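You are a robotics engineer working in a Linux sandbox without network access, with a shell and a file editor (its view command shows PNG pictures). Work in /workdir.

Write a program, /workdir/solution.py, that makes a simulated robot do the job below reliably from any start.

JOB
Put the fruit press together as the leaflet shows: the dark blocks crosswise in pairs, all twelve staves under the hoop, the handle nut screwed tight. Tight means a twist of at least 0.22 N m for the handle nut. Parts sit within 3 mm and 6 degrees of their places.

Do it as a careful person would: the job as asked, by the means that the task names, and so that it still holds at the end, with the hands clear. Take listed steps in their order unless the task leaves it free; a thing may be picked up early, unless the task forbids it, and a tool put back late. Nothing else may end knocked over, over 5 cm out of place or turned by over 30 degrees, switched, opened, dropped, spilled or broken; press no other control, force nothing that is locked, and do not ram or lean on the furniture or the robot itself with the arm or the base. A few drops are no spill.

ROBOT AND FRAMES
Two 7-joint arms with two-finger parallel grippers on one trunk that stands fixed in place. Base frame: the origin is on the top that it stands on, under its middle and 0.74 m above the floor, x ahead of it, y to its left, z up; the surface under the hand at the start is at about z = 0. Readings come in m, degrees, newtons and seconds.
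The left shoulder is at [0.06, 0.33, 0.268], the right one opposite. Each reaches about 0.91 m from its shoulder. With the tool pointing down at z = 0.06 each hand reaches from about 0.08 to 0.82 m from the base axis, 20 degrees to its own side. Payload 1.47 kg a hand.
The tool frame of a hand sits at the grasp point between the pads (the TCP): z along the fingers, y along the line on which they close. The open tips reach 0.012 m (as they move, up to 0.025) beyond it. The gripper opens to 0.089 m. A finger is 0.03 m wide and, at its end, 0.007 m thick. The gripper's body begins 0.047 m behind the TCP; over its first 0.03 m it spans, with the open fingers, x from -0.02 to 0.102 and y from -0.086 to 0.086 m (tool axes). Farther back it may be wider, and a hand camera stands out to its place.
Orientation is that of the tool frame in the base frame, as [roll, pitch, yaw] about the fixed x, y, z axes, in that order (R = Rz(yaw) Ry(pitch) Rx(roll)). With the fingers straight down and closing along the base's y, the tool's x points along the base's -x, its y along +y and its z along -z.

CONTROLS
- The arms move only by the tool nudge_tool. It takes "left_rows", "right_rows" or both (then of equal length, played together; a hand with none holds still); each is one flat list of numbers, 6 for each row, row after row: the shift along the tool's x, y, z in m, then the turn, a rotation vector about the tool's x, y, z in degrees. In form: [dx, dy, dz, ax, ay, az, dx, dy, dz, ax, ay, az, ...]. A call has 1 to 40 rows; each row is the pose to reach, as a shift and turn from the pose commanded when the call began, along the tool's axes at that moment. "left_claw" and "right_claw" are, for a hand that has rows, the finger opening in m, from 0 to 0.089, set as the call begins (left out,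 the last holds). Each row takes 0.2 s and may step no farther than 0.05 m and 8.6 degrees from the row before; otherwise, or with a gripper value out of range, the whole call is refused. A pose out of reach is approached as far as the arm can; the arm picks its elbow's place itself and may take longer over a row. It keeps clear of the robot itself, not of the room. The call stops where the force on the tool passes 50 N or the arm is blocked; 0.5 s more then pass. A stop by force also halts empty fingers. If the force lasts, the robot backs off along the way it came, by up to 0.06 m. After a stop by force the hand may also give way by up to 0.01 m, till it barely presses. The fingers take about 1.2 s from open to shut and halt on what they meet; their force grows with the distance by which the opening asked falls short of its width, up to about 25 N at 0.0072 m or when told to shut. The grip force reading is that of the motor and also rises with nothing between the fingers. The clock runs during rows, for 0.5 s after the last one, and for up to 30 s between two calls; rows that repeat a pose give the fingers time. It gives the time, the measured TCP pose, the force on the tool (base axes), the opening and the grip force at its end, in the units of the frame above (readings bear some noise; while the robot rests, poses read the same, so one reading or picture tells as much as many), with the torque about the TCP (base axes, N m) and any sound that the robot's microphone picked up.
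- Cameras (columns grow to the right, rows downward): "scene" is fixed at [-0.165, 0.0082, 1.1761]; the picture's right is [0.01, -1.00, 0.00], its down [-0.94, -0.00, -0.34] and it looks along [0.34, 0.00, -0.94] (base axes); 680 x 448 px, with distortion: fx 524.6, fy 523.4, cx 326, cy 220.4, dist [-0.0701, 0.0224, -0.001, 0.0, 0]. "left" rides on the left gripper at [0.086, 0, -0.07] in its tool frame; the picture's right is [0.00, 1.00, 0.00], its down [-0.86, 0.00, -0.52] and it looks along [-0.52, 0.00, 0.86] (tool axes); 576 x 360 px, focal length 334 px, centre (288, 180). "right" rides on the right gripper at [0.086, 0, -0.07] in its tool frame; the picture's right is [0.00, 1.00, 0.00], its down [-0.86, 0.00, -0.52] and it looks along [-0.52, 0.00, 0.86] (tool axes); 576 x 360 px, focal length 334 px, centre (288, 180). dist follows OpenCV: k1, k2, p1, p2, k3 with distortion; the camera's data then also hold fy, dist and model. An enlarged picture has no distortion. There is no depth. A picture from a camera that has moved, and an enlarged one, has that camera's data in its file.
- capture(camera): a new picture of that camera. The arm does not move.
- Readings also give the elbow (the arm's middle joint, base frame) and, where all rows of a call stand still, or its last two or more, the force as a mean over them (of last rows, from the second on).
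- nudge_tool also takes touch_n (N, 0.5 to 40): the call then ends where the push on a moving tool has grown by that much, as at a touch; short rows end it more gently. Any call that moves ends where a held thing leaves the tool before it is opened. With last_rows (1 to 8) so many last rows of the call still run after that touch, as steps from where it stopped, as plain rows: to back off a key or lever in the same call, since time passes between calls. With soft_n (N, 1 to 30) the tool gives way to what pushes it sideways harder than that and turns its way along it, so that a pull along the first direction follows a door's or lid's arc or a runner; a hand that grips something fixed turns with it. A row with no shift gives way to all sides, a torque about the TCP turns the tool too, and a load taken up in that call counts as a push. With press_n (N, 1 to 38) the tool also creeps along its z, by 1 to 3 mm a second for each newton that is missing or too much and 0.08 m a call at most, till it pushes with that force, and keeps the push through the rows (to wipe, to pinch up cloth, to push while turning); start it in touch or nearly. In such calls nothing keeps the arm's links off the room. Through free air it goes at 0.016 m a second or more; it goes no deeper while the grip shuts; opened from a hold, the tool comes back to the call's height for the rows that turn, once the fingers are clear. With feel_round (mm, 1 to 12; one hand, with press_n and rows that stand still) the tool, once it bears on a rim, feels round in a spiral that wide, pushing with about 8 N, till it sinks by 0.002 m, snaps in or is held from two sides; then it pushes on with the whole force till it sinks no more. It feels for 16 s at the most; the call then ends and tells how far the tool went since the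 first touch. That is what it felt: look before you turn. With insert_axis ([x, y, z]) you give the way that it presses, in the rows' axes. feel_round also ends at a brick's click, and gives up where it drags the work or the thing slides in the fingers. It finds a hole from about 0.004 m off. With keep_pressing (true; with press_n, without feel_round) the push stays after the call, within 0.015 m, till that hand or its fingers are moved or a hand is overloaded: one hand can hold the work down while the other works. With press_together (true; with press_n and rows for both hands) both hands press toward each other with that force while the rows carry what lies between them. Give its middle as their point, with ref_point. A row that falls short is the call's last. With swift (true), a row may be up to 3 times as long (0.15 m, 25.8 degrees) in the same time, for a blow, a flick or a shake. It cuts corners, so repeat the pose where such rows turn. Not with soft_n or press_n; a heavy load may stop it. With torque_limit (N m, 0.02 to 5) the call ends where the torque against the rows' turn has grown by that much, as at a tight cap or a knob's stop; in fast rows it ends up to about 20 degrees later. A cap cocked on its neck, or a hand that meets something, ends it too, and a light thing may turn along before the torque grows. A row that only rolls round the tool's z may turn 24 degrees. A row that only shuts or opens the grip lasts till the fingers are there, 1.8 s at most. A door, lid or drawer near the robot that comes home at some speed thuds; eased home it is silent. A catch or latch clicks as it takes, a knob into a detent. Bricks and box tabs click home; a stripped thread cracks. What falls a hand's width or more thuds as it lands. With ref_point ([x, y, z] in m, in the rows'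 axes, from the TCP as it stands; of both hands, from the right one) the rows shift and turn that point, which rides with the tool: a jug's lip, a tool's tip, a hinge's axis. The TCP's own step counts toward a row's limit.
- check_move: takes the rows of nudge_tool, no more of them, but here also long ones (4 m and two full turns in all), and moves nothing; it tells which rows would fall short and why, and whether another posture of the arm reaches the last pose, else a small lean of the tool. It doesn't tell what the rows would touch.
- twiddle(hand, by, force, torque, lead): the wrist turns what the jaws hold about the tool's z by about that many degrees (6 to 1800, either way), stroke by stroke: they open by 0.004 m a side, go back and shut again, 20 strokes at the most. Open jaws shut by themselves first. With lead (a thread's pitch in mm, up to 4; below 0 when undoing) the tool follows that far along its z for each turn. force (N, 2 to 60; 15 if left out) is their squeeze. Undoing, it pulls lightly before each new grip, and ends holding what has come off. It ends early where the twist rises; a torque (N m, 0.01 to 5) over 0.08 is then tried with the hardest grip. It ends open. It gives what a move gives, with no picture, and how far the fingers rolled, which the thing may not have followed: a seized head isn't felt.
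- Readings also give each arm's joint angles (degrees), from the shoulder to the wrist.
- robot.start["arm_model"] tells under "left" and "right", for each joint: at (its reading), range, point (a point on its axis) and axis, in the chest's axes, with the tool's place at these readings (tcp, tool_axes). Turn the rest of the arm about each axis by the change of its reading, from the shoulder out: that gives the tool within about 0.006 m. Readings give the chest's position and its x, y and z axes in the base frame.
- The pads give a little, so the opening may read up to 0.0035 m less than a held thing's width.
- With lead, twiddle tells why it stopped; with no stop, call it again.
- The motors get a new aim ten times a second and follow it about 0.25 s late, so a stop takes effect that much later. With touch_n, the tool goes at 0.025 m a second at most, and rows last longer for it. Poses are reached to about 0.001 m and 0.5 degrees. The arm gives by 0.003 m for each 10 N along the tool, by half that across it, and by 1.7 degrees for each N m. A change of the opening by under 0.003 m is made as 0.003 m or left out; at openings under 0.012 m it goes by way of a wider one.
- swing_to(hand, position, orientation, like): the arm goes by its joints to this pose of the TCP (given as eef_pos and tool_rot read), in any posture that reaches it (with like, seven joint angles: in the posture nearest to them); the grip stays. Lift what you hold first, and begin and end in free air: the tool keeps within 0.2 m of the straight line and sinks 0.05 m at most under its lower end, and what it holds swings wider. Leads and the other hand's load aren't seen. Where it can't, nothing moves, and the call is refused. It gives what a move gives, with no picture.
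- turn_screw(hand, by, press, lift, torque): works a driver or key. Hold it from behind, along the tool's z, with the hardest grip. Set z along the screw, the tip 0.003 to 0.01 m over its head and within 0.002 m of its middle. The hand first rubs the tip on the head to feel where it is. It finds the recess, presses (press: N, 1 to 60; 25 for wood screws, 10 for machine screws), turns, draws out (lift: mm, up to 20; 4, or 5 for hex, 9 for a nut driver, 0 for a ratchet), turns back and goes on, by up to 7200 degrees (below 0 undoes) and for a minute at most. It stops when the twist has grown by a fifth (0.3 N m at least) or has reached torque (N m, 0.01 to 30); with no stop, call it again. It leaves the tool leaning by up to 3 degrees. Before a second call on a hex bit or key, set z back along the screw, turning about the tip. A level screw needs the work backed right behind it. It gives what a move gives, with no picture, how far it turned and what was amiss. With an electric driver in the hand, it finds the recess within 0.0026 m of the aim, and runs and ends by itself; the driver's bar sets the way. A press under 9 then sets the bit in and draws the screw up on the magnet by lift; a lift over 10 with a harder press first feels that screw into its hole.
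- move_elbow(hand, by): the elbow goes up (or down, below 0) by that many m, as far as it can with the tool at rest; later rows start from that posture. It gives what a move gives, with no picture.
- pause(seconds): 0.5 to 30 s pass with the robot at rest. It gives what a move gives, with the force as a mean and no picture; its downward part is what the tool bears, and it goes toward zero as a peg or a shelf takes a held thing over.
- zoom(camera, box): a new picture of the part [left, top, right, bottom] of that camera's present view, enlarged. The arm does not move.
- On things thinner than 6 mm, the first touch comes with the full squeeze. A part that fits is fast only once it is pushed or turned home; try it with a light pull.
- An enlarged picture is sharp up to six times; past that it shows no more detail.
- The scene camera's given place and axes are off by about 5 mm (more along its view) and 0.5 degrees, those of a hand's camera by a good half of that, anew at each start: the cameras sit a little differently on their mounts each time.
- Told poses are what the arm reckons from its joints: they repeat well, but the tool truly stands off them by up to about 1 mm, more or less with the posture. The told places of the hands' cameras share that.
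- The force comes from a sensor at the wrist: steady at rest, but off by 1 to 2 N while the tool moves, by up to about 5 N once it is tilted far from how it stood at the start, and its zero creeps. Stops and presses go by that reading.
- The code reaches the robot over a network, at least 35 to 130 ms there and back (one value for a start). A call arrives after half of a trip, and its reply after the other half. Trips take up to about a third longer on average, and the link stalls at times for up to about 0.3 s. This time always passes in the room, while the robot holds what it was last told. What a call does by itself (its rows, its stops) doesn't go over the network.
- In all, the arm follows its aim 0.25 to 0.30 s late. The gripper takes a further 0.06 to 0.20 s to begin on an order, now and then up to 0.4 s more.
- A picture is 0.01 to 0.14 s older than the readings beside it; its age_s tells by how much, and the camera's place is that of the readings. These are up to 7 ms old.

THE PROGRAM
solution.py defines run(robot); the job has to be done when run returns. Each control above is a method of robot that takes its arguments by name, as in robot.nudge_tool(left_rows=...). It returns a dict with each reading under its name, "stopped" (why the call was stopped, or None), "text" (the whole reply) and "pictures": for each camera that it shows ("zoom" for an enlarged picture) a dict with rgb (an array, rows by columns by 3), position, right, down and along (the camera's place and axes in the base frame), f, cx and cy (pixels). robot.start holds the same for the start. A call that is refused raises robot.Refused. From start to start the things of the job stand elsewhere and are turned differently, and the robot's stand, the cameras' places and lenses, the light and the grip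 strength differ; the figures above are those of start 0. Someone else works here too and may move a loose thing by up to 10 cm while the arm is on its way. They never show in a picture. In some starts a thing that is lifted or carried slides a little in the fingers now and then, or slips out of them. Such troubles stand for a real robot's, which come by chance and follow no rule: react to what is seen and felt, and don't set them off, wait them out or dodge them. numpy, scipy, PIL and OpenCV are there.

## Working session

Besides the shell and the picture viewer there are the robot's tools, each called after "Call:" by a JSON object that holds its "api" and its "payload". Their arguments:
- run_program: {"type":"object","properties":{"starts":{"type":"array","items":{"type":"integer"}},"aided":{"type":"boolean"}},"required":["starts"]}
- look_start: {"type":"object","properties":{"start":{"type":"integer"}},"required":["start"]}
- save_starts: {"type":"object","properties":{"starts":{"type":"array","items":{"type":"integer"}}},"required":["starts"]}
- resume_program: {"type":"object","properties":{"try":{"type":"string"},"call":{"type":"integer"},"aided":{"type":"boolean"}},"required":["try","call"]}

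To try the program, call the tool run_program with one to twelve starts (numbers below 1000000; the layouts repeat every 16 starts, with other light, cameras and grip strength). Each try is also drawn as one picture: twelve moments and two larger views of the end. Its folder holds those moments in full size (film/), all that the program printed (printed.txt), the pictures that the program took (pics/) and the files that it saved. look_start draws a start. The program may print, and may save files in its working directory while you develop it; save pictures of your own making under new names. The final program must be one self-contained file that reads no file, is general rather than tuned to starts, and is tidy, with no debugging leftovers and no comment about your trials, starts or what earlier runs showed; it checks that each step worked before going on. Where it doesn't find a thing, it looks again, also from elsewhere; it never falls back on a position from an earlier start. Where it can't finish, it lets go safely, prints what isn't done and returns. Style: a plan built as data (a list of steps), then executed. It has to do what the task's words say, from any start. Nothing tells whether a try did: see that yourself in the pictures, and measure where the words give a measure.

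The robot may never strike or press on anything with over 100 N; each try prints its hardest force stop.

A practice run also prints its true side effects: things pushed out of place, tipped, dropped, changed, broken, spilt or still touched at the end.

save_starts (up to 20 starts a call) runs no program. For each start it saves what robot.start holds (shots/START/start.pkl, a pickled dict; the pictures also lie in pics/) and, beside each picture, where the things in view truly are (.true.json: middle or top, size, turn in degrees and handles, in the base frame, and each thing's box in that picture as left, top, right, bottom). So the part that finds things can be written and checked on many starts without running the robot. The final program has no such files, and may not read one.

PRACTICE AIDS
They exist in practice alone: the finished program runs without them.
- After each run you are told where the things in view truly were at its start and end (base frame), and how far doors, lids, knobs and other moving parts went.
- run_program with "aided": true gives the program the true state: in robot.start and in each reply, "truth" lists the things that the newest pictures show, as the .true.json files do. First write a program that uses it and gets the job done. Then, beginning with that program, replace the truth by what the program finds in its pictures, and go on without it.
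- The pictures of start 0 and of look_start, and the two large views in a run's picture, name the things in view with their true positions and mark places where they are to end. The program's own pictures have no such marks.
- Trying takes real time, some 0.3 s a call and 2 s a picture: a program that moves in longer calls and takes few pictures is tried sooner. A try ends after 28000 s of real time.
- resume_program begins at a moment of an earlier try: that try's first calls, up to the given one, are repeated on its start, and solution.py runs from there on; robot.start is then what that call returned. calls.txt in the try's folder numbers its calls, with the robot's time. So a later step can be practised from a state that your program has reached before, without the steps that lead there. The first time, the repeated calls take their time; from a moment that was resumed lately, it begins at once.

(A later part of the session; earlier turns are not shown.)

```bash
cd /workdir && cat src/30_arm*
```

```text
# ---------------------------------------------------------------- arms and grippers

WIDE_OPEN = 0.089
CAMERA_TILT = 31.05
CAMERA_MOUNT = shift(0.086, 0, -0.07) @ turn(y=-CAMERA_TILT) @ turn(z=90)
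# Capsules of the right arm when it stands straight, from the shoulder: link, one end, other end, radius.
LINKS = [
    (0, (0, 0, -0.268), (0, 0, 0), 0.055),
    (1, (0, 0, 0), (0, 0.08, 0), 0.05),
    (2, (0, 0.085, 0), (0, 0.085, 0.11), 0.045),
    (2, (0, 0.08, 0.11), (0, 0, 0.11), 0.052),
    (2, (0, 0, 0.11), (0, 0, 0.2), 0.05),
    (3, (0, 0, 0.2), (0.0525, 0.015, 0.293), 0.052),
    (3, (0.0525, 0.015, 0.293), (0.0525, -0.075, 0.293), 0.047),
    (4, (0.0525, -0.08, 0.293), (-0.025, -0.08, 0.375), 0.045),
    (4, (-0.025, -0.075, 0.375), (-0.025, 0, 0.375), 0.047),
    (4, (-0.025, 0, 0.375), (-0.025, 0, 0.5), 0.045),
    (5, (-0.025, 0, 0.5), (-0.025, -0.065, 0.59), 0.035),
    (5, (-0.025, -0.06, 0.6355), (-0.025, 0.01, 0.6355), 0.043),
    (6, (-0.025, 0, 0.6355), (-0.101, 0, 0.62), 0.046),
    (6, (-0.101, 0, 0.61), (-0.101, 0, 0.72), 0.044)]


def tip_reach(opening):
    """How far the finger tips stand beyond the TCP."""
    return np.sqrt(0.055 ** 2 - (opening / 2 - 0.008) ** 2) - 0.030


def finger_shape(opening):
    tip, half = tip_reach(opening), opening / 2
    return Shape("fingers", 360, [solid for side in (-1, 1) for solid in (
        box(about(0.032), (side * half, side * (half + 0.007)), (tip - 0.042, tip)),
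        box(about(0.022), (side * half, side * (half + 0.014)), (tip - 0.05, tip - 0.0125)))])


def gripper_balls(opening):
    """Balls (x, y, z, radius) in the tool frame that fill the gripper and its camera."""
    tip, half = tip_reach(opening), opening / 2
    corner = [np.interp(opening, (0.009, 0.022, 0.05, 0.089), values)
              for values in ((0.046, 0.052, 0.064, 0.076), (-0.049, -0.050, -0.057, -0.071))]
    side = [(x, half + 0.0035, tip - 0.003 - back, 0.0035)
            for x in np.linspace(-0.013, 0.013, 5) for back in (0, 0.009, 0.018, 0.03)]
    side += [(x, half + 0.007, tip - back, 0.0065) for x in (-0.004, 0.004) for back in (0.018, 0.028, 0.038)]
    side += [(0, y, z, 0.011) for y, z in np.linspace((half + 0.008, tip - 0.047), corner, 4)]
    side += [(x, y, -0.053, 0.007) for x in (-0.016, 0.016) for y in (0.005, 0.018, 0.031, 0.044)]
    side += [(0, 0.029, -0.072, 0.025), (0, 0.022, -0.103, 0.032), (0, 0.012, -0.14, 0.04)]
    middle = [(0.084, 0, -0.086, 0.019), (0.099, 0, -0.078, 0.018), (0.045, 0, -0.117, 0.016),
              (0.064, 0, -0.103, 0.016), (-0.042, 0, -0.10, 0.026)]
    return np.vstack([side, np.array(side) * (1, -1, 1, 1), middle])


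class Arm:
    """Kinematics of one arm. Every method takes and gives many postures at once."""

    def __init__(self, model, chest, hand):
        self.at, self.range = np.array(model["at"]), np.array(model["range"])
        self.axes, self.points = unit(np.array(model["axis"])), np.array(model["point"]) + chest
        self.shoulder = self.points[0]
        self.mirror = -1 if hand == "left" else 1
        self.tool = shift(*(np.array(model["tcp"]) + chest))
        self.tool[:3, :3] = Rotation.from_matrix(np.transpose(model["tool_axes"])).as_matrix()
        straight = self.links(np.zeros((1, 7)))[0]
        balls = [(link, carry(inverse(straight[link]), centre * (1, self.mirror, 1) + self.shoulder), radius)
                 for link, one, other, radius in LINKS for centre in spaced(one, other, 0.04)]
        self.ball_links, self.ball_centres, self.radii = map(np.array, zip(*balls))

    def links(self, postures):
        poses = np.tile(np.eye(4), (len(postures), 8, 1, 1))
        for joint, (axis, point) in enumerate(zip(self.axes, self.points)):
            angle = np.radians(postures[:, joint] - self.at[joint])[:, None, None]
            cross = np.cross(np.eye(3), axis)
            step = poses[:, joint + 1]
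            step[:, :3, :3] += np.sin(angle) * cross + (1 - np.cos(angle)) * (cross @ cross)
            step[:, :3, 3] = point - step[:, :3, :3] @ point
            poses[:, joint + 1] = poses[:, joint] @ step
        return poses

    def tool_poses(self, postures):
        return self.links(postures)[:, 7] @ self.tool

    def balls(self, postures):
        poses = self.links(postures)[:, self.ball_links]
        return np.einsum("nkij,kj->nki", poses[..., :3, :3], self.ball_centres) + poses[..., :3, 3]

    def joints(self, links):
        """Points on the joints' axes, and these axes."""
        turned = links[:, :7, :3, :3]
        return (np.einsum("nkij,kj->nki", turned, self.points) + links[:, :7, :3, 3],
                np.einsum("nkij,kj->nki", turned, self.axes))

    def solve(self, pose, postures, rounds=8, locked=()):
        """The postures moved till the tool is at the pose, and which of them got there."""
        postures = np.array(postures, float)
        for _ in range(rounds):
            links = self.links(postures)
            tool = links[:, 7] @ self.tool
            points, axes = self.joints(links)
            jacobian = np.concatenate([np.cross(axes, tool[:, None, :3, 3] - points), 0.3 * axes], 2)
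            jacobian[:, list(locked)] = 0
            twist = Rotation.from_matrix(pose[:3, :3] @ tool[:, :3, :3].transpose(0, 2, 1)).as_rotvec()
            error = np.concatenate([pose[:3, 3] - tool[:, :3, 3], 0.3 * twist], 1)
            normal = jacobian.transpose(0, 2, 1) @ jacobian + 1e-4 * np.eye(6)
            step = (jacobian @ np.linalg.solve(normal, error[..., None]))[..., 0]
            postures += np.degrees(step / np.maximum(1, 2 * np.abs(step).max(1, keepdims=True)))
        return postures, np.linalg.norm(error, axis=1) < 5e-4

    def postures(self, pose):
        """Postures that reach the pose, spread over the elbow's circle."""
        x, y, _ = pose[:3, 3] - self.shoulder
        bearing = self.mirror * np.degrees(np.arctan2(y, x))
        seeds = [(bearing - roll, pitch, roll, 110, 0, 80, 0) for roll in range(-135, 136, 15) for pitch in (-30, 20)]
        postures, reached = self.solve(pose, seeds, 25, locked=[2])
        postures = (postures + 180) % 360 - 180
        return postures[reached & (self.leeway(postures) > 0)]

    def leeway(self, postures):
        """How far the joints stay from their limits, and the elbow from being straight."""
        limits = np.minimum(postures - self.range[:, 0], self.range[:, 1] - postures).min(1)
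        return np.minimum(limits, postures[:, 3] - 25)

    def swivel(self, postures):
        """How far the elbow is turned away from its highest place."""
        points, _ = self.joints(self.links(postures))
        line = unit(points[:, 5] - self.shoulder)
        elbow, up = unit(np.cross(line, points[:, 3] - self.shoulder)), unit(np.cross(line, (0, 0, 1)))
        return np.degrees(np.arccos(np.clip((elbow * up).sum(1), -1, 1)))
```

```bash
cd /workdir && cat src/40_rig*
```

```text
# ---------------------------------------------------------------- moving

Route = namedtuple("Route", "cost hand poses posture")
Load = namedtuple("Load", "thing in_hand width")
ROOM_TO_SLIDE = 0.012


class Rig:
    """The robot, with what is known of the room around it."""

    def __init__(self, robot):
        self.robot, self.state = robot, robot.start
        chest = np.array(self.state["chest position"])
        self.arms = {hand: Arm(self.state["arm_model"][hand], chest, hand) for hand in HANDS}
        self.things = [Thing(CAMERA_POLE, np.eye(4))]
        self.load = dict.fromkeys(HANDS)
        self.camera_error = {hand: np.eye(4) for hand in HANDS}
        self.table_colour = {}
        right = self.arms["right"]
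        self.side_wall = min(-0.46, (right.balls(self.posture("right")[None])[..., 1] - right.radii).min() - 0.01)
        self.far_wall = 0.72
        self.ground = 0.0

    def command(self, control, **arguments):
        try:
            reply = getattr(self.robot, control)(**arguments)
        except self.robot.Refused as refusal:
            raise OutOfReach(f"{control} was refused: {refusal}") from refusal
        if "left_eef_pos" in reply:
            self.state = reply
        for hand, load in self.load.items():
            if load:
                load.thing.pose = self.pose(hand) @ load.in_hand
                if self.opening(hand) < load.width - 0.004 or "left the tool" in (reply.get("stopped") or ""):
                    self.load[hand] = None
                    raise Trouble(f"the {load.thing.shape.name} slipped out of the fingers")
        return reply

    def in_sight(self, *but):
        """The known things, standing or held, that can hide others."""
        held = [load.thing for load in self.load.values() if load]
        return [thing for thing in self.things + held if thing.shape is not UNSEEN and thing not in but]

    def pose(self, hand):
        pose = shift(*self.state[hand + "_eef_pos"])
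        pose[:3, :3] = Rotation.from_euler("xyz", self.state[hand + "_tool_rot"], degrees=True).as_matrix()
        return pose

    def posture(self, hand):
        return np.array(self.state[hand + "_joint angles"])

    def opening(self, hand):
        return float(np.clip(self.state[hand + "_opening"], 0, WIDE_OPEN))

    def force(self, hand):
        return np.array(self.state[hand + "_contact_force"])

    def other(self, hand):
        return HANDS[1 - HANDS.index(hand)]

    def body(self, hand, posture=None):
        """Centres and radii of the balls that fill an arm and its gripper, as they stand or in a posture."""
        arm, gripper = self.arms[hand], gripper_balls(self.opening(hand))
        postures = np.array([self.posture(hand) if posture is None else posture])
        centres = np.vstack([arm.balls(postures)[0], carry(arm.tool_poses(postures)[0], gripper[:, :3])])
        return centres, np.r_[arm.radii, gripper[:, 3]]

    def room_gaps(self, centres, radii, spare=()):
        """How far balls stay from the table, the walls and the known things."""
        gaps = np.min([centres[..., 2] - self.ground, centres[..., 1] - self.side_wall,
                       self.far_wall - centres[..., 0]], axis=0) - radii
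        for thing in self.things:
            if thing not in spare:
                gaps = np.minimum(gaps, thing.gaps(centres, radii))
        return gaps

    def hand_gap(self, pose, opening, spare=()):
        balls = gripper_balls(opening)
        return self.room_gaps(carry(pose, balls[:, :3]), balls[:, 3], spare).min()

    def clearance(self, hand, postures, with_hand=True, other_posture=None):
        """For each posture, the least gap between this arm and anything else."""
        def gaps_to(balls, sizes, others, other_sizes):
            return (np.linalg.norm(balls[:, :, None] - others[..., None, :, :], axis=-1)
                    - sizes[:, None] - other_sizes).min((1, 2))

        arm, load = self.arms[hand], self.load[hand]
        links, moving = arm.balls(postures), arm.ball_links >= 2
        tools = arm.tool_poses(postures)
        balls = gripper_balls(self.opening(hand))
        if not with_hand:
            balls = balls[balls[:, 3] > 0.015]
        elif load:
            balls = np.vstack([balls, np.insert(carry(load.in_hand, load.thing.shape.skin), 3, ROOM_TO_SLIDE, axis=1)])
        end = np.einsum("nij,kj->nki", tools[:, :3, :3], balls[:, :3]) + tools[:, None, :3, 3]
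        centres, radii = np.hstack([links[:, moving], end]), np.r_[arm.radii[moving], balls[:, 3]]
        count = len(radii) if with_hand else moving.sum()
        gaps = self.room_gaps(centres[:, :count], radii[:count], [load.thing] if load else []).min(1)
        wrist, trunk = arm.ball_links >= 5, arm.ball_links <= 2
        gaps = np.minimum(gaps, gaps_to(np.hstack([links[:, wrist], end]), np.r_[arm.radii[wrist], balls[:, 3]],
                                        links[:, trunk], arm.radii[trunk]))
        others, sizes = self.body(self.other(hand), other_posture)
        return np.minimum(gaps, gaps_to(centres, radii, others[sizes > 0.01], sizes[sizes > 0.01]) - 0.015)

    def route(self, hand, poses, other_posture=None):
        """The best posture at the first pose from which the arm can go on through the others."""
        arm = self.arms[hand]
        postures = arm.postures(poses[-1])
        costs = np.zeros(len(postures))
        for pose in reversed(poses):
            if len(postures):
                postures, reached = arm.solve(pose, postures)
                leeway, gap = arm.leeway(postures), self.clearance(hand, postures, False, other_posture)
                costs = np.maximum(costs, 0.01 * arm.swivel(postures) + 0.06 * np.maximum(20 - leeway, 0)
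                                   + 40 * np.maximum(0.05 - gap, 0) + 0.03 * np.maximum(25 - postures[:, 5], 0)
                                   + 0.01 * np.maximum(np.abs(postures[:, 2]) - 60, 0))
                good = reached & (leeway > 4) & (gap > 0.012)
                postures, costs = postures[good], costs[good]
        if not len(postures):
            return None
        change = np.abs(postures - self.posture(hand))
        costs += 0.003 * change[:, :6].max(1) + 0.001 * change[:, 6]
        return Route(costs.min(), hand, poses, postures[costs.argmin()])

    def way_to(self, hand, goal):
        """Postures between which the arm can swing freely from where it is to the goal."""
        arm, start = self.arms[hand], self.posture(hand)
        ends = np.minimum(self.clearance(hand, np.array([start, goal])) - 0.004, 0.025)

        def free(stops):
            path = np.vstack([spaced(one, other, 5) for one, other in zip(stops, stops[1:])])
            from_ends = np.linalg.norm(path[:, None] - [start, goal], axis=2)
            needed = np.minimum((ends + 0.0008 * from_ends).min(1), 0.025)
            return all((self.clearance(hand, path[part::3]) > needed[part::3]).all() for part in range(min(3, len(path))))

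        if free([start, goal]):
            return [goal]
        both = np.array([start, goal])
        for height in (0.06, 0.12, 0.2):
            lifted = [arm.solve(raised(pose, height), [posture])[0][0] for pose, posture in zip(arm.tool_poses(both), both)]
            if arm.leeway(np.array(lifted)).min() > 3 and free([start, *lifted, goal]):
                return [*lifted, goal]
        chance = np.random.default_rng(0)
        middles = start + (goal - start) * chance.uniform(0.2, 0.8, (400, 1)) + chance.normal(0, 30, (400, 7))
        middles = middles[arm.leeway(middles) > 5]
        middles = middles[(arm.tool_poses(middles)[:, 2, 2] < -0.3) & (self.clearance(hand, middles) > 0.04)]
        for middle in sorted(middles, key=lambda stop: np.linalg.norm(stop - both, axis=1).sum())[:60]:
            if free([start, middle, goal]):
                return [middle, goal]
        raise OutOfReach(f"no free way for the {hand} arm")

    def swing(self, hand, goal, pose=None):
        """Go by the joints, in pieces so short that the tool stays near a straight line and the robot takes them."""
        arm, start = self.arms[hand], self.posture(hand)
        tools = arm.tool_poses(np.linspace(start, goal, 11))
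        track, pose = tools[:, :3, 3], tools[-1] if pose is None else pose
        bulge = np.linalg.norm(track - np.linspace(track[0], track[-1], 11), axis=1).max()
        if bulge < 0.15 and track[:, 2].min() > track[[0, -1], 2].min() - 0.03:
            angles = Rotation.from_matrix(pose[:3, :3]).as_euler("xyz", degrees=True)
            try:
                stopped = self.command("swing_to", hand=hand, position=pose[:3, 3].tolist(),
                                       orientation=angles.tolist(), like=goal.tolist())["stopped"]
                if stopped:
                    raise Trouble(f"the {hand} arm was stopped: {stopped}")
                return
            except OutOfReach:
                note("refused", start.round(), goal.round())
                if np.abs(goal - start).max() < 30:
                    raise
        self.swing(hand, (start + goal) / 2)
        self.swing(hand, goal, pose)

    def travel(self, route):
        """Go to the first pose of a route."""
        if route is None:
            raise OutOfReach("a place is out of reach")
        *stops, goal = self.way_to(route.hand, route.posture)
        for stop in stops:
            self.swing(route.hand, stop)
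        self.swing(route.hand, goal, route.poses[0])

    def slide(self, hand, pose, step=0.025, **options):
        """Move the tool straight to the pose, and tell why it stopped, if it did."""
        twist = twist_of(inverse(self.pose(hand)) @ pose)
        distance, angle = apart(self.pose(hand), pose)
        count = min(39, int(max(distance / step, angle / 6)) + 1)
        rows = [twist * min(1, row / count) for row in range(1, count + 2)]
        return self.command("nudge_tool", **{hand + "_rows": np.ravel(rows).tolist()}, **options)["stopped"]

    def glide(self, hand, pose, **options):
        """Slide where nothing should be in the way."""
        stopped = self.slide(hand, pose, **options)
        if stopped:
            raise Trouble(f"the {hand} hand met something: {stopped}")

    def settle(self, hand, pose):
        """Glide to the pose and take out what error is left."""
        for _ in range(3):
            self.glide(hand, pose)
            distance, angle = apart(self.pose(hand), pose)
            if distance < 0.0005 and angle < 0.3:
                break

    def claw(self, hand, opening):
        """Set the fingers and give the opening that they reach."""
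        self.command("nudge_tool", **{hand + "_rows": [0.0] * 12, hand + "_claw": float(opening)})
        return self.opening(hand)

    def picture(self, hand, middle=None, radius=None):
        """A view from a hand's camera, enlarged about a ball if one is given."""
        plain = self.robot.start["pictures"][hand]
        height, width = plain["rgb"].shape[:2]
        if middle is not None:
            x, y, depth = carry(inverse(self.pose(hand) @ CAMERA_MOUNT @ self.camera_error[hand]), middle)
            half = max(plain["f"] * radius / max(depth, 0.01) * np.hypot(1, y / depth), height / 8) / height * np.array([width, height])
            if half[1] < 0.45 * height:
                centre = np.clip(plain["f"] * np.array([x, y]) / depth + (plain["cx"], plain["cy"]), half, (width, height) - half)
                reply = self.command("zoom", camera=hand, box=np.r_[centre - half, centre + half].round().tolist())
                return View(self, hand, reply["pictures"]["zoom"])
        return View(self, hand, self.command("capture", camera=hand)["pictures"][hand])
```

```bash
cd /workdir && cat src/50_view*
```

```text
# ---------------------------------------------------------------- seeing

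Outline = namedtuple("Outline", "points directions share")
Edges = namedtuple("Edges", "pixels normals offsets contrasts")
Match = namedtuple("Match", "pose edges colour share")


def ramp(values, none, full):
    return np.clip((values - none) / (full - none), 0, 1)


class View:
    """One picture of a hand's camera, with what stood in its way."""

    def __init__(self, rig, hand, picture):
        self.rig, self.hand, self.tool = rig, hand, rig.pose(hand)
        self.told = shift(*picture["position"])
        self.told[:3, :3] = Rotation.from_matrix(np.transpose([picture[axis] for axis in ("right", "down", "along")])).as_matrix()
        self.focal, self.centre = picture["f"], np.array([picture["cx"], picture["cy"]]) - 0.5
        self.rgb = picture["rgb"].astype(np.float32)
        self.size = np.array(self.rgb.shape[1::-1])
        self.level = cv2.GaussianBlur(np.sqrt(self.rgb + 10), (0, 0), 0.8)
        along = cv2.blur(self.level, (1, 5))
        self.faint = max(0.12, 3 * float(np.median(np.linalg.norm(along[:, 2:] - along[:, :-2], axis=2))))
        self.fingers = Thing(finger_shape(rig.opening(hand)), self.tool)
        arm = rig.arms[hand]
        lower = arm.ball_links <= 4
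        centres, radii = rig.body(rig.other(hand))
        self.ball_centres = np.vstack([arm.balls(rig.posture(hand)[None])[0, lower], centres[radii > 0.006]])
        self.ball_radii = np.r_[arm.radii[lower], radii[radii > 0.006]]
        self.colours = {}

    @property
    def camera(self):
        return self.told @ self.rig.camera_error[self.hand]

    @property
    def eye(self):
        return self.camera[:3, 3]

    def flatten(self, local):
        return self.focal * local[..., :2] / np.maximum(local[..., 2:], 1e-3) + self.centre

    def project(self, points):
        return self.flatten(carry(inverse(self.camera), points))

    def on_plane(self, pixels, height):
        """Where the pixels' rays meet a level plane."""
        rays = np.c_[(pixels - self.centre) / self.focal, np.ones(len(pixels))] @ self.camera[:3, :3].T
        return self.eye + rays * ((height - self.eye[2]) / np.minimum(rays[:, 2:], -0.05))

    def pixel_size(self, point):
        return np.linalg.norm(point - self.eye) / self.focal

    def frames(self, pixels):
        return ((pixels > 3) & (pixels < self.size - 4)).all(-1)

    def shows(self, points, others=()):
        """Which points lie in the picture with nothing known before them."""
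        eye, shown = self.eye, self.frames(self.project(points))
        if shown.any():
            ways, balls = points[shown] - eye, self.ball_centres - eye
            lengths = (ways ** 2).sum(1)[:, None]
            along = np.clip(ways @ balls.T / lengths, 0, 1)
            clear = ((balls ** 2).sum(1) - 2 * along * (ways @ balls.T) + along ** 2 * lengths > self.ball_radii ** 2).all(1)
            near = eye + ways - 0.003 * unit(ways)
            for thing in (self.fingers, *others):
                clear &= ~thing.hides(eye, near, 0.001)
            shown[shown] = clear
        return shown

    def own_edges(self, thing, pixels_apart):
        """The edges that a thing turns to the camera."""
        eye, step = carry(inverse(thing.pose), self.eye), pixels_apart * self.pixel_size(thing.middle)
        points, directions = map(np.vstack, zip(*[solid.edges(eye, step) for solid in thing.shape.solids if solid.drawn]))
        points, directions = carry(thing.pose, points), directions @ thing.pose[:3, :3].T
        across = np.linalg.norm(np.cross(directions, unit(points - self.eye)), axis=1) > 0.25
        seen = across & ~thing.hides(self.eye, points, -0.0002)
        return points[seen], directions[seen]

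    def outline(self, thing, others=()):
        points, directions = self.own_edges(thing, 5)
        shown = self.shows(points, [other for other in others if other is not thing])
        return Outline(points[shown], directions[shown], shown.mean() if len(shown) else 0)

    def lookup(self, image, points, layers=()):
        """An image's values where the points show; nought for those outside the picture."""
        pixels = self.project(points)
        columns, rows = np.moveaxis(np.clip(pixels + 0.5, 0, self.size - 1).astype(int), -1, 0)
        return image[(*layers, rows, columns)] * self.frames(pixels)

    def sample(self, image, pixels):
        flat = pixels.reshape(len(pixels), -1, 2).astype(np.float32)
        values = cv2.remap(image, flat, None, cv2.INTER_LINEAR, borderMode=cv2.BORDER_REPLICATE)
        return values.reshape(pixels.shape[:-1] + image.shape[2:])

    def nearest_edges(self, outline, reach):
        """For each point: its pixel, the normal there, and how far along it the picture has an edge (or nan)."""
        pixels = self.project(outline.points)
        along = unit(self.project(outline.points + 1e-4 * outline.directions) - pixels)
        normals = along[:, ::-1] * (1, -1)
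        steps = np.arange(-np.ceil(reach) - 2, np.ceil(reach) + 3)
        grid = pixels[:, None, None] + steps[:, None, None] * normals[:, None, None] + np.arange(-2, 3)[:, None] * along[:, None, None]
        profile = self.sample(self.level, grid).mean(2)
        strength = np.linalg.norm(profile[:, 2:] - profile[:, :-2], axis=2)
        before, here, after = strength[:, :-2], strength[:, 1:-1], strength[:, 2:]
        offsets = steps[2:-2] + 0.5 * (before - after) / np.minimum(before - 2 * here + after, -1e-6)
        peaks = (here >= before) & (here > after) & (here > self.faint)
        worth = peaks * np.sqrt(np.minimum(here, 8 * self.faint)) * np.exp(-(steps[2:-2] / reach) ** 2)
        best = np.arange(len(pixels)), worth.argmax(1)
        return Edges(pixels, normals, np.where(peaks[best], offsets[best], np.nan), worth[best] ** 2 / (8 * self.faint))

    def verdict(self, thing, others):
        """The shares of a thing's edges and of its colours that the picture has, and the share of it that shows."""
        outline = self.outline(thing, others)
        if len(outline.points) < 8:
            return 0.0, 0.0, 0.0
        near = max(1.2, 0.0008 / self.pixel_size(thing.middle))
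        edges = np.mean(np.abs(self.nearest_edges(outline, 1.5 * near).offsets) < near)
        tints = []
        for colour, core in thing.shape.cores.items():
            points = carry(thing.pose, core)
            points = points[self.shows(points, others)]
            if len(points):
                tints.append(self.lookup(self.colour(colour), points).mean())
        return edges, min(tints, default=1.0), outline.share

    def table_pixels(self):
        """The colours that the picture has where the table lies before the robot."""
        points = np.stack(np.meshgrid(spaced(0.05, 0.55, 0.01), spaced(-0.42, 0.42, 0.01), 0.0), -1).reshape(-1, 3)
        columns, rows = self.project(points[self.shows(points)]).astype(int).T
        return self.rgb[rows, columns]

    def colour(self, name):
        """How well each pixel has a colour, judged against that of the table."""
        if not self.colours:
            light = np.log((cv2.GaussianBlur(self.rgb, (0, 0), 1.0) + 6) / (self.rig.table_colour[self.hand] + 6))
            red, yellow, bright = light[..., 0] - light[..., 1], light[..., 1] - light[..., 2], light.mean(2)
            hue, strength = np.degrees(np.arctan2(yellow, red)), np.hypot(red, yellow)
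            grey = ramp(strength, 0.28, 0.18)
            self.colours = {
                "red": ramp(np.abs(hue + 12), 28, 20) * ramp(strength, 0.07, 0.13),
                "dark": ramp(np.abs(hue - 29), 26, 19) * ramp(strength, 0.05, 0.1) * ramp(bright, 0.1, -0.15),
                "oak": ramp(np.abs(hue - 60), 20, 13) * ramp(strength, 0.15, 0.25),
                "black": grey * ramp(bright, -0.35, -0.7),
                "steel": grey}
        return self.colours[name]

    def unblocked(self, others):
        """The mask of the pixels that look on the table past all that is known."""
        grid = np.stack(np.meshgrid(*[np.arange(2, side, 4) for side in self.size]), -1)
        points = self.on_plane(grid.reshape(-1, 2), 0.01)
        return cv2.resize(self.shows(points, others).reshape(grid.shape[:2]).astype(np.float32), tuple(self.size))

    @cached_property
    def edge_maps(self):
        """For six directions, how well an edge with that normal lies near each pixel."""
        size = self.pixel_size(self.on_plane(self.centre[None], 0)[0])
        level = cv2.GaussianBlur(self.level, (0, 0), max(0.3, 0.0005 / size))
        across, down = (cv2.Sobel(level, -1, *order) * max(1, 0.0005 / size) / 4 for order in ((1, 0), (0, 1)))
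        whole = np.sqrt((across ** 2 + down ** 2).sum(2))
        brush = cv2.getStructuringElement(cv2.MORPH_ELLIPSE, (2 * int(0.002 / size + 0.5) + 1,) * 2)
        maps = []
        for angle in np.radians(np.arange(0, 180, 30)):
            part = np.linalg.norm(across * np.cos(angle) + down * np.sin(angle), axis=2).astype(np.float32)
            edge = ramp(part, self.faint, 3 * self.faint) * (part > 0.9 * whole)
            maps.append(cv2.GaussianBlur(cv2.dilate(edge, brush), (0, 0), 0.001 / size) - 0.3)
        return np.array(maps)

    def support(self, maps, points, directions):
        """The edge maps' values for edges through points; rows of points share their directions."""
        first = points.reshape(-1, *directions.shape)[0]
        along = self.project(first + 1e-4 * directions) - self.project(first)
        return self.lookup(maps, points, [np.round(np.degrees(np.arctan2(along[:, 0], -along[:, 1])) / 30).astype(int) % 6])

    def edge_scores(self, maps, shape, pose, places):
        """How well edge maps bear out a shape in a pose that is shifted to each of some neighbouring places."""
        middle = places.mean(0)
        points, directions = self.own_edges(Thing(shape, shift(*middle) @ pose), max(5, 0.1 * shape.radius / self.pixel_size(middle)))
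        return self.support(maps, points - middle + places[:, None], directions).mean(1) if len(points) else np.zeros(len(places))


def adjust(shape, views, poses_of, spread, reaches, others=(), seen=None):
    """The values for which poses_of(values), one pose for each view, lays the shape's edges on the pictures'.

    Edges are first sought about the poses in seen, where these are given.
    """
    spread = np.array(spread, float)
    values = np.zeros(len(spread))
    for reach in reaches:
        pairs = []
        for index, (view, pose) in enumerate(zip(views, seen or poses_of(values * spread))):
            thing = Thing(shape, pose)
            outline = view.outline(thing, others)
            if len(outline.points):
                span = max(2, reach / view.pixel_size(thing.middle))
                pixels, normals, offsets, _ = view.nearest_edges(outline, span)
                good = ~np.isnan(offsets)
                pairs.append((index, inverse(view.camera), carry(inverse(pose), outline.points[good]),
                              (pixels + normals * offsets[:, None])[good], normals[good] / (0.3 * span)))
        if not pairs:
            break

        def misses(trial):
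            poses = poses_of(trial * spread)
            return np.concatenate([((views[index].flatten(carry(back @ poses[index], points)) - pixels) * normals).sum(1)
                                   for index, back, points, pixels, normals in pairs])

        now = misses(values)
        slopes = np.transpose([(misses(values + 0.01 * step) - now) / 0.01 for step in np.eye(len(values))])
        change = np.zeros(len(values))
        for softness in (100, 3, 2, 1, 1):
            weighted = slopes.T * 0.25 / (1 + ((now + slopes @ change) / softness) ** 2) ** 1.5
            change = -np.linalg.solve(weighted @ slopes + np.eye(len(values)), weighted @ now + values)
        values, seen = values + change, None
    return values * spread


def judge(thing, views, others=()):
    """How well views bear out a thing: the shares of its edges and of its colours that are there, and of it that shows.

    Of several views, the last share is that of the second best.
    """
    others = [other for other in others if other is not thing]
    edges, colours, shares = np.transpose([view.verdict(thing, others) for view in views])
    weights = shares / max(shares.sum(), 1e-9)
    return Match(thing.pose, weights @ edges, weights @ colours, np.sort(shares)[-2:][0])


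def merit(match):
    return match.edges * match.colour * min(1, 0.4 + match.share)


def believable(match, share=0.45, colour=0.6):
    return match.edges > 0.6 and match.colour >= colour and match.share > share


def refit(thing, views, spread, reaches, others=(), axes=np.eye(4)):
    """Fit a thing to views; spread tells how far it may shift and turn along the axes."""
    others = [other for other in others if other is not thing]
    hinge = shift(*thing.middle)
    hinge[:3, :3] = axes[:3, :3]
    rest = inverse(hinge) @ thing.pose
    twist = adjust(thing.shape, views, lambda twist: [hinge @ pose_of(twist) @ rest] * len(views), spread, reaches, others)
    return judge(Thing(thing.shape, hinge @ pose_of(twist) @ rest), views, others)


def best_fit(thing, *how):
    """Refit a thing. A middling match may have caught a wrong edge, and is tried anew from a little aside."""
    match = refit(thing, *how)
    starts = [turn(z=angle) @ shift(0.005) for angle in range(0, 360, 60)] if 0.35 < match.edges < 0.8 else []
    return max([match] + [refit(Thing(thing.shape, shift(*start[:3, 3]) @ match.pose), *how) for start in starts], key=merit)


def distinct(shape, scored, distance, angle, most):
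    """The best of scored poses that lie farther from each other than a distance or an angle."""
    chosen, marks = [], []
    for _, pose in sorted(scored, key=lambda pair: -pair[0]):
        middle = carry(pose, shape.middle)
        if all(np.linalg.norm(middle - mark) > distance or apart(pose, other)[1] > angle for other, mark in zip(chosen, marks)):
            chosen.append(pose)
            marks.append(middle)
            if len(chosen) == most:
                break
    return chosen


def hunt(view, shape, poses, others, area, most=6):
    """Places in a view where a thing may lie in one of the poses, shifted over an area; the likeliest first."""
    corners = view.on_plane(np.array([(0, 0), (0, 1), (1, 0), (1, 1)]) * view.size, 0)[:, :2]
    low, high = np.maximum(corners.min(0) - shape.radius, area[0]), np.minimum(corners.max(0) + shape.radius, area[1])
    step = max(0.004, shape.radius / 35)
    spots = np.stack(np.meshgrid(np.arange(low[0], high[0], step), np.arange(low[1], high[1], step), 0.0), -1).reshape(-1, 3)
    if not len(spots):
        return []
    free = view.unblocked(others)
    maps, found = view.edge_maps * free, []
    colour, core = next(iter(shape.cores.items()), (None, None))
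    if colour:
        core, tint = core[::max(1, len(core) // 10)], view.colour(colour) * free
        size = view.pixel_size(view.on_plane(view.centre[None], 0)[0])
        close = cv2.distanceTransform((tint < 0.5).astype(np.uint8), cv2.DIST_L2, 3) < (0.004 + np.ptp(core, axis=0).max() / 2) / size
        spots = spots[view.lookup(close, spots + carry(poses[0], shape.middle))]
    for pose in poses:
        tints = view.lookup(tint, spots[:, None] + carry(pose, core)).mean(1) if colour else np.ones(len(spots))
        for places, shares in clusters(shape, spots[tints > 0.45], tints[tints > 0.45]):
            scores = view.edge_scores(maps, shape, pose, places) + 0.2 * (shares - 1)
            found += [(scores[index], shift(*places[index]) @ pose) for index in np.argsort(-scores)[:4] if scores[index] > 0.05]
    return distinct(shape, found, 0.6 * shape.radius, 360, most)


def clusters(shape, places, values):
    """Places, and values that go with them, in groups from which a shape looks much the same."""
    cells = np.floor(places[:, :2] / (0.08 + shape.radius)) @ (1, 1000)
    return [(places[cells == cell], values[cells == cell]) for cell in np.unique(cells)]


def all_ways(shape):
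    """Orientations about ten degrees apart that cover all the ways in which a shape can be turned."""
    rolls = range(0, shape.period or 1, 10 if np.ptp(shape.skin[:, :2]) > 0.04 else 22)
    return [turn(z=heading) @ turn(y=tilt) @ turn(z=roll)
            for tilt in range(0, 91 if shape.reversible else 181, 9)
            for heading in np.linspace(0, 360, 1 + int(40 * np.sin(np.radians(tilt))), endpoint=False) for roll in rolls]


def rummage(views, shape, others, spot):
    """Poses in which a thing may lie near a spot any way up, also on or against others; the likeliest first.

    They are tried wherever the views, taken together, leave room for the thing's colour.
    """
    colour, core = next(iter(shape.cores.items()))
    step, counts = 0.004, (110, 110, 42)
    points = spot + step * (np.indices(counts).reshape(3, -1).T - (55, 55, -0.5))
    tinted = np.array([view.lookup(view.colour(colour), points) > 0.3 for view in views])
    likely = np.flatnonzero(tinted.sum(0) >= 2)
    shown = np.array([view.shows(points[likely], others) for view in views])
    votes = (shown & tinted[:, likely]).sum(0)
    free = np.min([other.gaps(points[likely], 0.0) for other in others], axis=0) > 0.001
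    likely = likely[free & (votes >= 2) & (votes > 0.7 * shown.sum(0))]
    cells, room = np.transpose(np.unravel_index(likely, counts)), np.zeros(counts)
    room.flat[likely] = 1
    room, cells = np.pad(room, 20), cells + 20
    anchor = core[np.linalg.norm(core - core.mean(0), axis=1).argmin()]
    core, found = core[np.linspace(0, len(core) - 1, 12).astype(int)], []
    for way in all_ways(shape):
        pose = way @ shift(*-anchor)
        fills = room[tuple((cells[:, None] + np.round(carry(pose, core) / step).astype(int)).T)].mean(0)
        fits = (fills > 0.55) & (points[likely, 2] + carry(pose, shape.skin)[:, 2].min() > -0.006)
        for places, shares in clusters(shape, points[likely[fits]], fills[fits]):
            scores = np.mean([view.edge_scores(view.edge_maps, shape, pose, places) for view in views], axis=0) + 0.2 * shares
            found.append((scores.max(), shift(*places[scores.argmax()]) @ pose))
    return distinct(shape, found, 0.012, 15, 30)


def table_edge(views, axis, places, along, length, others):
    """The first of the places on an axis where a straight edge of some length crosses the table's plane, or None."""
    points = np.zeros((len(places), len(along), 3))
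    points[..., axis], points[..., 1 - axis] = places[:, None], along
    directions = np.tile(np.eye(3)[1 - axis], (len(along), 1))
    edges = []
    for view in views:
        shown = view.shows(points.reshape(-1, 3), others).reshape(points.shape[:2])
        there = (view.support(view.edge_maps, points, directions) > 0.15) & shown
        long_enough = (there.sum(1) * (along[1] - along[0]) > length) & (there.sum(1) > 0.85 * shown.sum(1))
        edges += list(np.flatnonzero(long_enough)[:1])
    return places[min(edges)] if edges else None
```

```bash
cd /workdir && cat src/60_room*
```

```text
# ---------------------------------------------------------------- knowing the table

STOCK = ((FULL_RACK, 2), (DISC, 1), (HOOP, 1), (COLLAR, 1), (BLOCK, 4), (NUT, 1))
COLOURED = (DISC, BLOCK, COLLAR, STAVE, NUT)
FIRST_LOOKS = (("left", 0.42, 0.42), ("right", 0.42, -0.05), ("right", 0.2, -0.12), ("right", 0.36, -0.5),
               ("left", 0.15, 0.15), ("left", 0.4, 0.15))
FURTHER_LOOKS = [("left" if y > 0 else "right", x, y) for y in (0.55, -0.4, 0.25, -0.15, -0.7, 0.02, 0.8) for x in (0.25, 0.55, 0.05)]
ON_TABLE = (0.01, 0.01, 0.0002, 0.1, 0.1, 10)
ANY_WAY = (0.006, 0.006, 0.006, 8, 8, 8)
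UNCALIBRATED = (0.01, 0.01, 0.008, 0.4, 0.4, 3)
FROM_AFAR = (0.005, 0.003, 0.002, 0.0012)
FROM_NEAR = (0.005, 0.003, 0.0015, 0.001, 0.0006)


def viewpoint(target, distance, heading, elevation):
    """The tool pose from which the camera looks at a point, so many degrees below the horizon."""
    tool = pointing_down(heading, elevation - 90 + CAMERA_TILT)
    return shift(*(target - carry(tool @ CAMERA_MOUNT, np.array([0, 0, distance])))) @ tool


def resting_poses(shape, fallen):
    """For each side that a thing rests on as laid out, or also after a fall, its poses about the origin."""
    def headings(rest):
        if abs(rest[2, 2]) > 0.5:
            return range(0, shape.period or 1, 6 if shape.radius > 0.08 else 12)
        return range(0, 180 if shape.reversible else 360, 9)

    rests = RESTS.get(shape, [np.eye(4)])[:None if fallen else 1]
    return [[turn(z=angle) @ rest for angle in headings(rest)] for rest in rests]


def cheapest(routes):
    return min(filter(None, routes), key=lambda route: route.cost, default=None)


class Room:
    """Finds the things on the table and keeps track of them."""

    def __init__(self, rig):
        self.rig, self.things = rig, rig.things
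        self.pan = None
        self.seated, self.parking = {}, {}
        self.at_work = None

    def area(self):
        return np.array([(-0.08, self.rig.side_wall - (0.45 if self.pan is None else 0)), (self.rig.far_wall, 1.0)])

    def loose(self, shape):
        return [thing for thing in self.things if thing.shape is shape and thing not in self.seated]

    def move_pan(self, pose):
        self.pan.pose = pose
        for thing, seat in self.seated.items():
            thing.pose = pose @ seat

    def find_parking(self):
        """Choose for each hand a place up on its own side, out of the other's way."""
        rig, middle = self.rig, self.pan.pose[:2, 3]
        for hand, arm in rig.arms.items():
            routes = []
            for x, y, heading in product((0.2, 0.32, 0.44), (0.38, 0.48, 0.58), (0, 90 * arm.mirror, 180)):
                pose = shift(x, middle[1] - arm.mirror * y, 0.38) @ pointing_down(heading)
                route = rig.route(hand, [pose], np.zeros(7)) if rig.hand_gap(pose, WIDE_OPEN) > 0.04 else None
                if route:
                    nearest = np.linalg.norm(arm.balls(route.posture[None])[0, arm.ball_links > 2, :2] - middle, axis=1).min()
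                    routes.append(route._replace(cost=route.cost + 6 * max(0, 0.42 - nearest)))
            if not routes:
                raise Trouble(f"there is no room to park the {hand} arm")
            self.parking[hand] = cheapest(routes)

    def call_on(self, hand):
        """Give a hand the middle of the table."""
        if self.at_work != hand:
            self.rig.travel(self.parking[self.rig.other(hand)])
            self.at_work = hand

    def look(self, hand, target, distance, headings=range(0, 360, 45), elevations=(90, 75, 60), radius=None):
        """A picture of a point from the handiest of several sides."""
        rig, target = self.rig, np.array(target)
        routes = []
        for heading in headings:
            for elevation in elevations:
                pose = viewpoint(target, distance, heading, elevation)
                route = rig.route(hand, [pose]) if rig.hand_gap(pose, rig.opening(hand)) > 0.02 else None
                routes.append(route and route._replace(cost=route.cost + 0.01 * abs(elevation - elevations[0])))
        rig.travel(cheapest(routes))
        return rig.picture(hand, radius and target, radius)

    def views_round(self, hand, target, distance, radius=None):
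        """Pictures of a point from those of four sides that the hand can reach, and then from above."""
        first = heading_of(self.rig.pose(hand) @ turn(y=180))
        for quarter in range(5):
            farther, elevations = (0.1, (85, 75)) if quarter == 4 else (0, (62, 75))
            try:
                yield self.look(hand, target, distance + farther, first + 90 * quarter + np.array([0, -20, 20]), elevations, radius)
            except OutOfReach:
                continue

    def views_over(self, looks):
        """Pictures from high over those points of the table that their hands can reach."""
        for hand, x, y in looks:
            try:
                if self.parking:
                    self.call_on(hand)
                yield self.look(hand, (x, y, 0), 0.5, (0, 180, -45, -90, 45, 90) if abs(y) > 0.45 else (0, 180))
            except OutOfReach:
                continue

    def plausible(self, thing, others):
        """Whether a thing rests on something, and lies neither in the table, nor in others, nor in the robot."""
        skin = thing.skin
        gaps = np.array([skin[:, 2]] + [other.gaps(skin, 0) for other in others])
        bases = np.array([arm.shoulder[:2] for arm in self.rig.arms.values()])
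        return (gaps.min() < 0.009 and gaps[0].min() > -0.009 and (gaps[1:] < -0.002).mean(1).max() < 0.15
                and np.linalg.norm(skin[:, None, :2] - bases, axis=2).min() > 0.05)

    def best_of(self, shape, matches, others, share=0.45):
        """The different things that believable matches stand for; the best first."""
        scored = [(merit(match), match.pose) for match in matches
                  if believable(match, share) and self.plausible(Thing(shape, match.pose), others)]
        return [Thing(shape, pose) for pose in distinct(shape, scored, 0.6 * shape.radius, 360, 8)]

    def sightings(self, shape, views, area=None, fallen=False, spread=ON_TABLE, guesses=(), ignored=()):
        """Where the views show a shape on the table, or at one of the guesses, and nothing else is known to be."""
        others, area = self.rig.in_sight(*ignored), self.area() if area is None else area
        matches = []
        for view in views:
            starts = [pose for poses in resting_poses(shape, fallen) for pose in hunt(view, shape, poses, others, area)]
            matches += [refit(Thing(shape, pose), [view], spread, FROM_AFAR, others) for pose in [*guesses, *starts]]
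        return self.best_of(shape, matches, others)

    def find_walls(self, views):
        rig, known = self.rig, self.rig.in_sight()
        side = table_edge(views, 1, np.arange(rig.side_wall + 0.02, -1.1, -0.003), spaced(0.1, 0.72, 0.005), 0.2, known)
        far = table_edge(views, 0, np.arange(0.7, 1.1, 0.003), spaced(-0.9, 0.9, 0.005), 0.12, known)
        rig.side_wall = rig.side_wall if side is None else side + 0.005
        rig.far_wall = rig.far_wall if far is None else far - 0.005

    def find_leaflet(self, views):
        """Put the leaflet's stand in the place of the room that was kept free for it."""
        known = self.rig.in_sight()
        spots = np.stack(np.meshgrid(spaced(0.42, 0.72, 0.005), self.pan.pose[1, 3] + spaced(-0.4, 0.4, 0.005), 0.0), -1).reshape(-1, 3)
        points, directions = LEAFLET.solids[0].edges(np.zeros(3), 0.025)
        points, directions = points[::2], directions[::2]
        angles = range(-12, 13, 2)
        scores = np.zeros((len(angles), len(spots)))
        for view in views:
            maps = view.edge_maps * view.unblocked(known)
            for row, angle in zip(scores, angles):
                row += view.support(maps, carry(turn(z=angle), points) + spots[:, None], carry(turn(z=angle), directions)).mean(1)
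        angle, spot = np.unravel_index(scores.argmax(), scores.shape)
        note("leaflet", scores.max())
        if scores.max() > 0.3:
            self.things[:] = known + [Thing(LEAFLET, shift(*spots[spot]) @ turn(z=angles[angle]))]

    def turn_pan(self, shape, views, angles):
        """Turn the pan's frame by that one of the angles at which the views bear out a shape best."""
        poses = [self.pan.pose @ turn(z=angle) for angle in angles]
        others = [thing for thing in self.rig.in_sight() if thing.shape is not shape]
        worth = [sum((edges - 0.3) * share for edges, _, share in (view.verdict(Thing(shape, pose), others) for view in views))
                 for pose in poses]
        note("turn", shape.name, np.round(np.sort(worth)[-3:], 1))
        self.move_pan(poses[np.argmax(worth)])

    def calibrate(self, hand):
        """Learn how the camera sits on its hand from views of the pan from all round."""
        rig, views, seen = self.rig, [], []
        self.call_on(hand)
        for view in self.views_round(hand, carry(self.pan.pose, np.array([0, 0, 0.05])), 0.28):
            near = self.pan.pose[:2, 3] + [[-0.025], [0.025]]
            matches = [refit(Thing(PAN, pose), [view], UNCALIBRATED, (0.003, 0.003, 0.002, 0.001))
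                       for height in spaced(-0.015, 0.015, 0.006)
                       for pose in hunt(view, PAN, [shift(z=height) @ turn(z=heading_of(self.pan.pose))], [], near, 1)]
            for match in sorted(filter(believable, matches), key=merit)[-1:]:
                views.append(view)
                seen.append(match.pose)
        if len(views) < 3:
            raise Trouble(f"the {hand} camera did not see the pan from enough sides")

        def pan_pose(values):
            return self.pan.pose @ shift(*values[6:8]) @ turn(z=values[8])

        def poses_of(values):
            return [view.camera @ inverse(pose_of(values[:6])) @ inverse(view.camera) @ pan_pose(values) for view in views]

        def improve(seen):
            values = adjust(PAN, views, poses_of, (0.004, 0.004, 0.008) + (0.6,) * 3 + (0.02, 0.02, 3), (0.002, 0.0015, 0.001), seen=seen)
            rig.camera_error[hand] = rig.camera_error[hand] @ pose_of(values[:6])
            self.move_pan(pan_pose(values))

        improve(seen)
        self.turn_pan(PAN, views, range(-14, 15, 2))
        improve(None)
        note("calib", hand, len(views), twist_of(rig.camera_error[hand]), self.pan.pose[:2, 3], round(heading_of(self.pan.pose), 1), np.round([judge(self.pan, [view]).edges for view in views], 2))
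        return views

    def count_stock(self, views):
        """Add what the views show of the parts that are still missing, and tell whether all are there."""
        for shape, count in STOCK:
            missing = count - len(self.loose(RACK if shape is FULL_RACK else shape))
            for thing in self.sightings(shape, views)[:missing] if missing else ():
                if shape is FULL_RACK:
                    self.things += [Thing(RACK, thing.pose)] + [Thing(STAVE, thing.pose @ place) for place in RACK_PLACES]
                else:
                    self.things.append(thing)
        return all(len(self.loose(RACK if shape is FULL_RACK else shape)) == count for shape, count in STOCK)

    def take_stock(self):
        """Find the walls, the pan and all parts, and calibrate both cameras."""
        rig, further = self.rig, self.views_over(FURTHER_LOOKS)
        rig.ground = SPINDLE_TOP
        self.things.append(Thing(UNSEEN, np.eye(4)))
        views = [View(rig, hand, rig.robot.start["pictures"][hand]) for hand in HANDS] + list(self.views_over(FIRST_LOOKS))

        def look_further(what):
            view = next(further, None)
            if view is None:
                raise Missing(f"could not find {what}")
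            views.append(view)

        for hand in HANDS:
            rig.table_colour[hand] = np.median(np.vstack([view.table_pixels() for view in views if view.hand == hand]), axis=0)
        pans = self.sightings(PAN, views[2:], spread=UNCALIBRATED)
        while not pans:
            look_further("the pan")
            pans = self.sightings(PAN, views[-1:], spread=UNCALIBRATED)
        self.pan = Thing(PAN, levelled(pans[0].pose))
        self.things.append(self.pan)
        self.find_walls(views)
        self.find_parking()
        close = self.calibrate("right") + self.calibrate("left")
        self.turn_pan(SPOUT, close, range(0, 360, 30))
        self.find_leaflet(views)
        self.find_walls(views)
        rig.ground = 0.0
        complete = self.count_stock(views)
        while not complete:
            look_further("all parts")
            complete = self.count_stock(views[-1:])
        note("walls", rig.side_wall, rig.far_wall, [(t.shape.name, t.pose[:2, 3].round(3).tolist(), round(heading_of(t.pose))) for t in self.things if t.shape is not STAVE])

    def in_pan(self, thing):
        return np.linalg.norm(thing.middle[:2] - self.pan.pose[:2, 3]) < 0.11

    def group_of(self, thing):
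        """The things that stand and move together with this one."""
        if thing is self.pan or thing in self.seated:
            return [self.pan, *self.seated]
        for rack in self.loose(RACK) if thing.shape is STAVE else ():
            staves = [stave for stave in self.loose(STAVE) if rack.gaps(stave.pose[None, :3, 3], 0)[0] < 0]
            if thing in staves:
                return [rack] + staves
        return [thing]

    def move_group(self, group, pose):
        change = pose @ inverse(group[0].pose)
        for member in group:
            member.pose = change @ member.pose

    def glimpses(self, hand, group, shape, guesses):
        """Where things that stand together and make up a shape may be: near where they were, or else anywhere."""
        spot, views = carry(group[0].pose, shape.middle) * (1, 1, 0), []
        hand = hand if abs(spot[1]) < 0.2 else HANDS[int(spot[1] < 0)]
        self.call_on(hand)
        for view in self.views_round(hand, spot + (0, 0, 0.02), 0.38):
            views.append(view)
            yield from self.sightings(shape, [view], spot[:2] + [[-0.25], [0.25]], True, guesses=guesses, ignored=group)[:2]
        if len(group) == 1 and len(views) > 1:
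            others = self.rig.in_sight(*group)
            starts = [*guesses, *(rummage(views, shape, others, spot) if shape in COLOURED else ())]
            matches = [refit(Thing(shape, pose), views, ANY_WAY, FROM_AFAR, others) for pose in starts]
            note("rummage", [(show(match.pose), np.round(match[1:], 2)) for match in sorted(matches, key=merit)[:-4:-1]])
            yield from self.best_of(shape, matches, others, share=0.2)[:3]
        for view in self.views_over(FIRST_LOOKS + FURTHER_LOOKS):
            yield from self.sightings(shape, [view], None, True, ignored=group)[:2]

    def search(self, hand, group, shape, guesses=()):
        """Find things that stand together again. A glimpse counts once enlarged pictures from two sides bear it out."""
        for glimpse in self.glimpses(hand, group, shape, guesses):
            others, views = self.rig.in_sight(*group), []
            for view in self.views_round(self.at_work, glimpse.middle, 0.3, shape.radius + 0.02):
                views.append(view)
                if len(views) > 1 and judge(glimpse, views, others).share > 0.4:
                    break
            if views:
                level, free = (best_fit(glimpse, views, spread, FROM_NEAR, others) for spread in (ON_TABLE, ANY_WAY))
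                found = self.best_of(shape, [free if free.edges > level.edges + 0.06 else level], others, share=0.2)
                note("seek", shape.name, show(glimpse.pose), [(show(one.pose), np.round(one[1:], 2), off(group[0], one.pose)) for one in (level, free)], len(found))
                if found:
                    self.move_group(group, found[0].pose)
                    return views
        raise Missing(f"could not find the {shape.name} again")

    def seek_press(self, hand):
        """Find the press again. If it has been moved, its ribs and its spout tell how it is turned."""
        group, before = self.group_of(self.pan), self.pan.pose
        self.search(hand, group, round_parts(joined(group).shape))
        self.move_pan(shift(*self.pan.pose[:2, 3]) @ turn(z=heading_of(before)))
        if apart(before, self.pan.pose)[0] > 0.004:
            views = list(self.views_round(self.at_work, self.pan.middle, 0.28))
            self.turn_pan(PAN, views, range(-15, 15))
            self.turn_pan(SPOUT, views, range(0, 360, 30))

    def seek(self, hand, thing, guesses=()):
        """Find a thing again that was moved or has fallen, first of all at the poses in guesses."""
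        if thing not in self.things:
            self.things.append(thing)
        if thing in self.seated:
            return self.seek_press(hand)
        group = self.group_of(thing)
        if len(group) > 1:
            views = self.search(hand, group, joined(group).shape)
            if believable(judge(thing, views, self.rig.in_sight()), share=0.1):
                return
        self.search(hand, [thing], thing.shape, guesses)

    def free_spots(self, thing):
        """Places on the table with room all round for a thing, the roomiest and nearest first."""
        rig = self.rig
        spots = np.stack(np.meshgrid(spaced(0.14, 0.52, 0.02), self.pan.pose[1, 3] + spaced(-0.5, 0.5, 0.02), 0.02), -1).reshape(-1, 3)
        gaps = np.min([other.gaps(spots, 0.0) for other in self.things if other is not thing] + [spots[:, 1] - rig.side_wall - 0.06]
                      + [np.linalg.norm(spots[:, :2] - arm.shoulder[:2], axis=1) - 0.14 for arm in rig.arms.values()], axis=0)
        chosen = []
        for index in np.argsort(0.1 * np.linalg.norm(spots - thing.middle, axis=1) - np.minimum(gaps, 0.11)):
            if gaps[index] > thing.shape.radius + 0.01 and all(np.linalg.norm(spots[index] - other) > 0.1 for other in chosen):
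                chosen.append(spots[index])
        return [shift(*spot[:2]) for spot in chosen[:6]]
```

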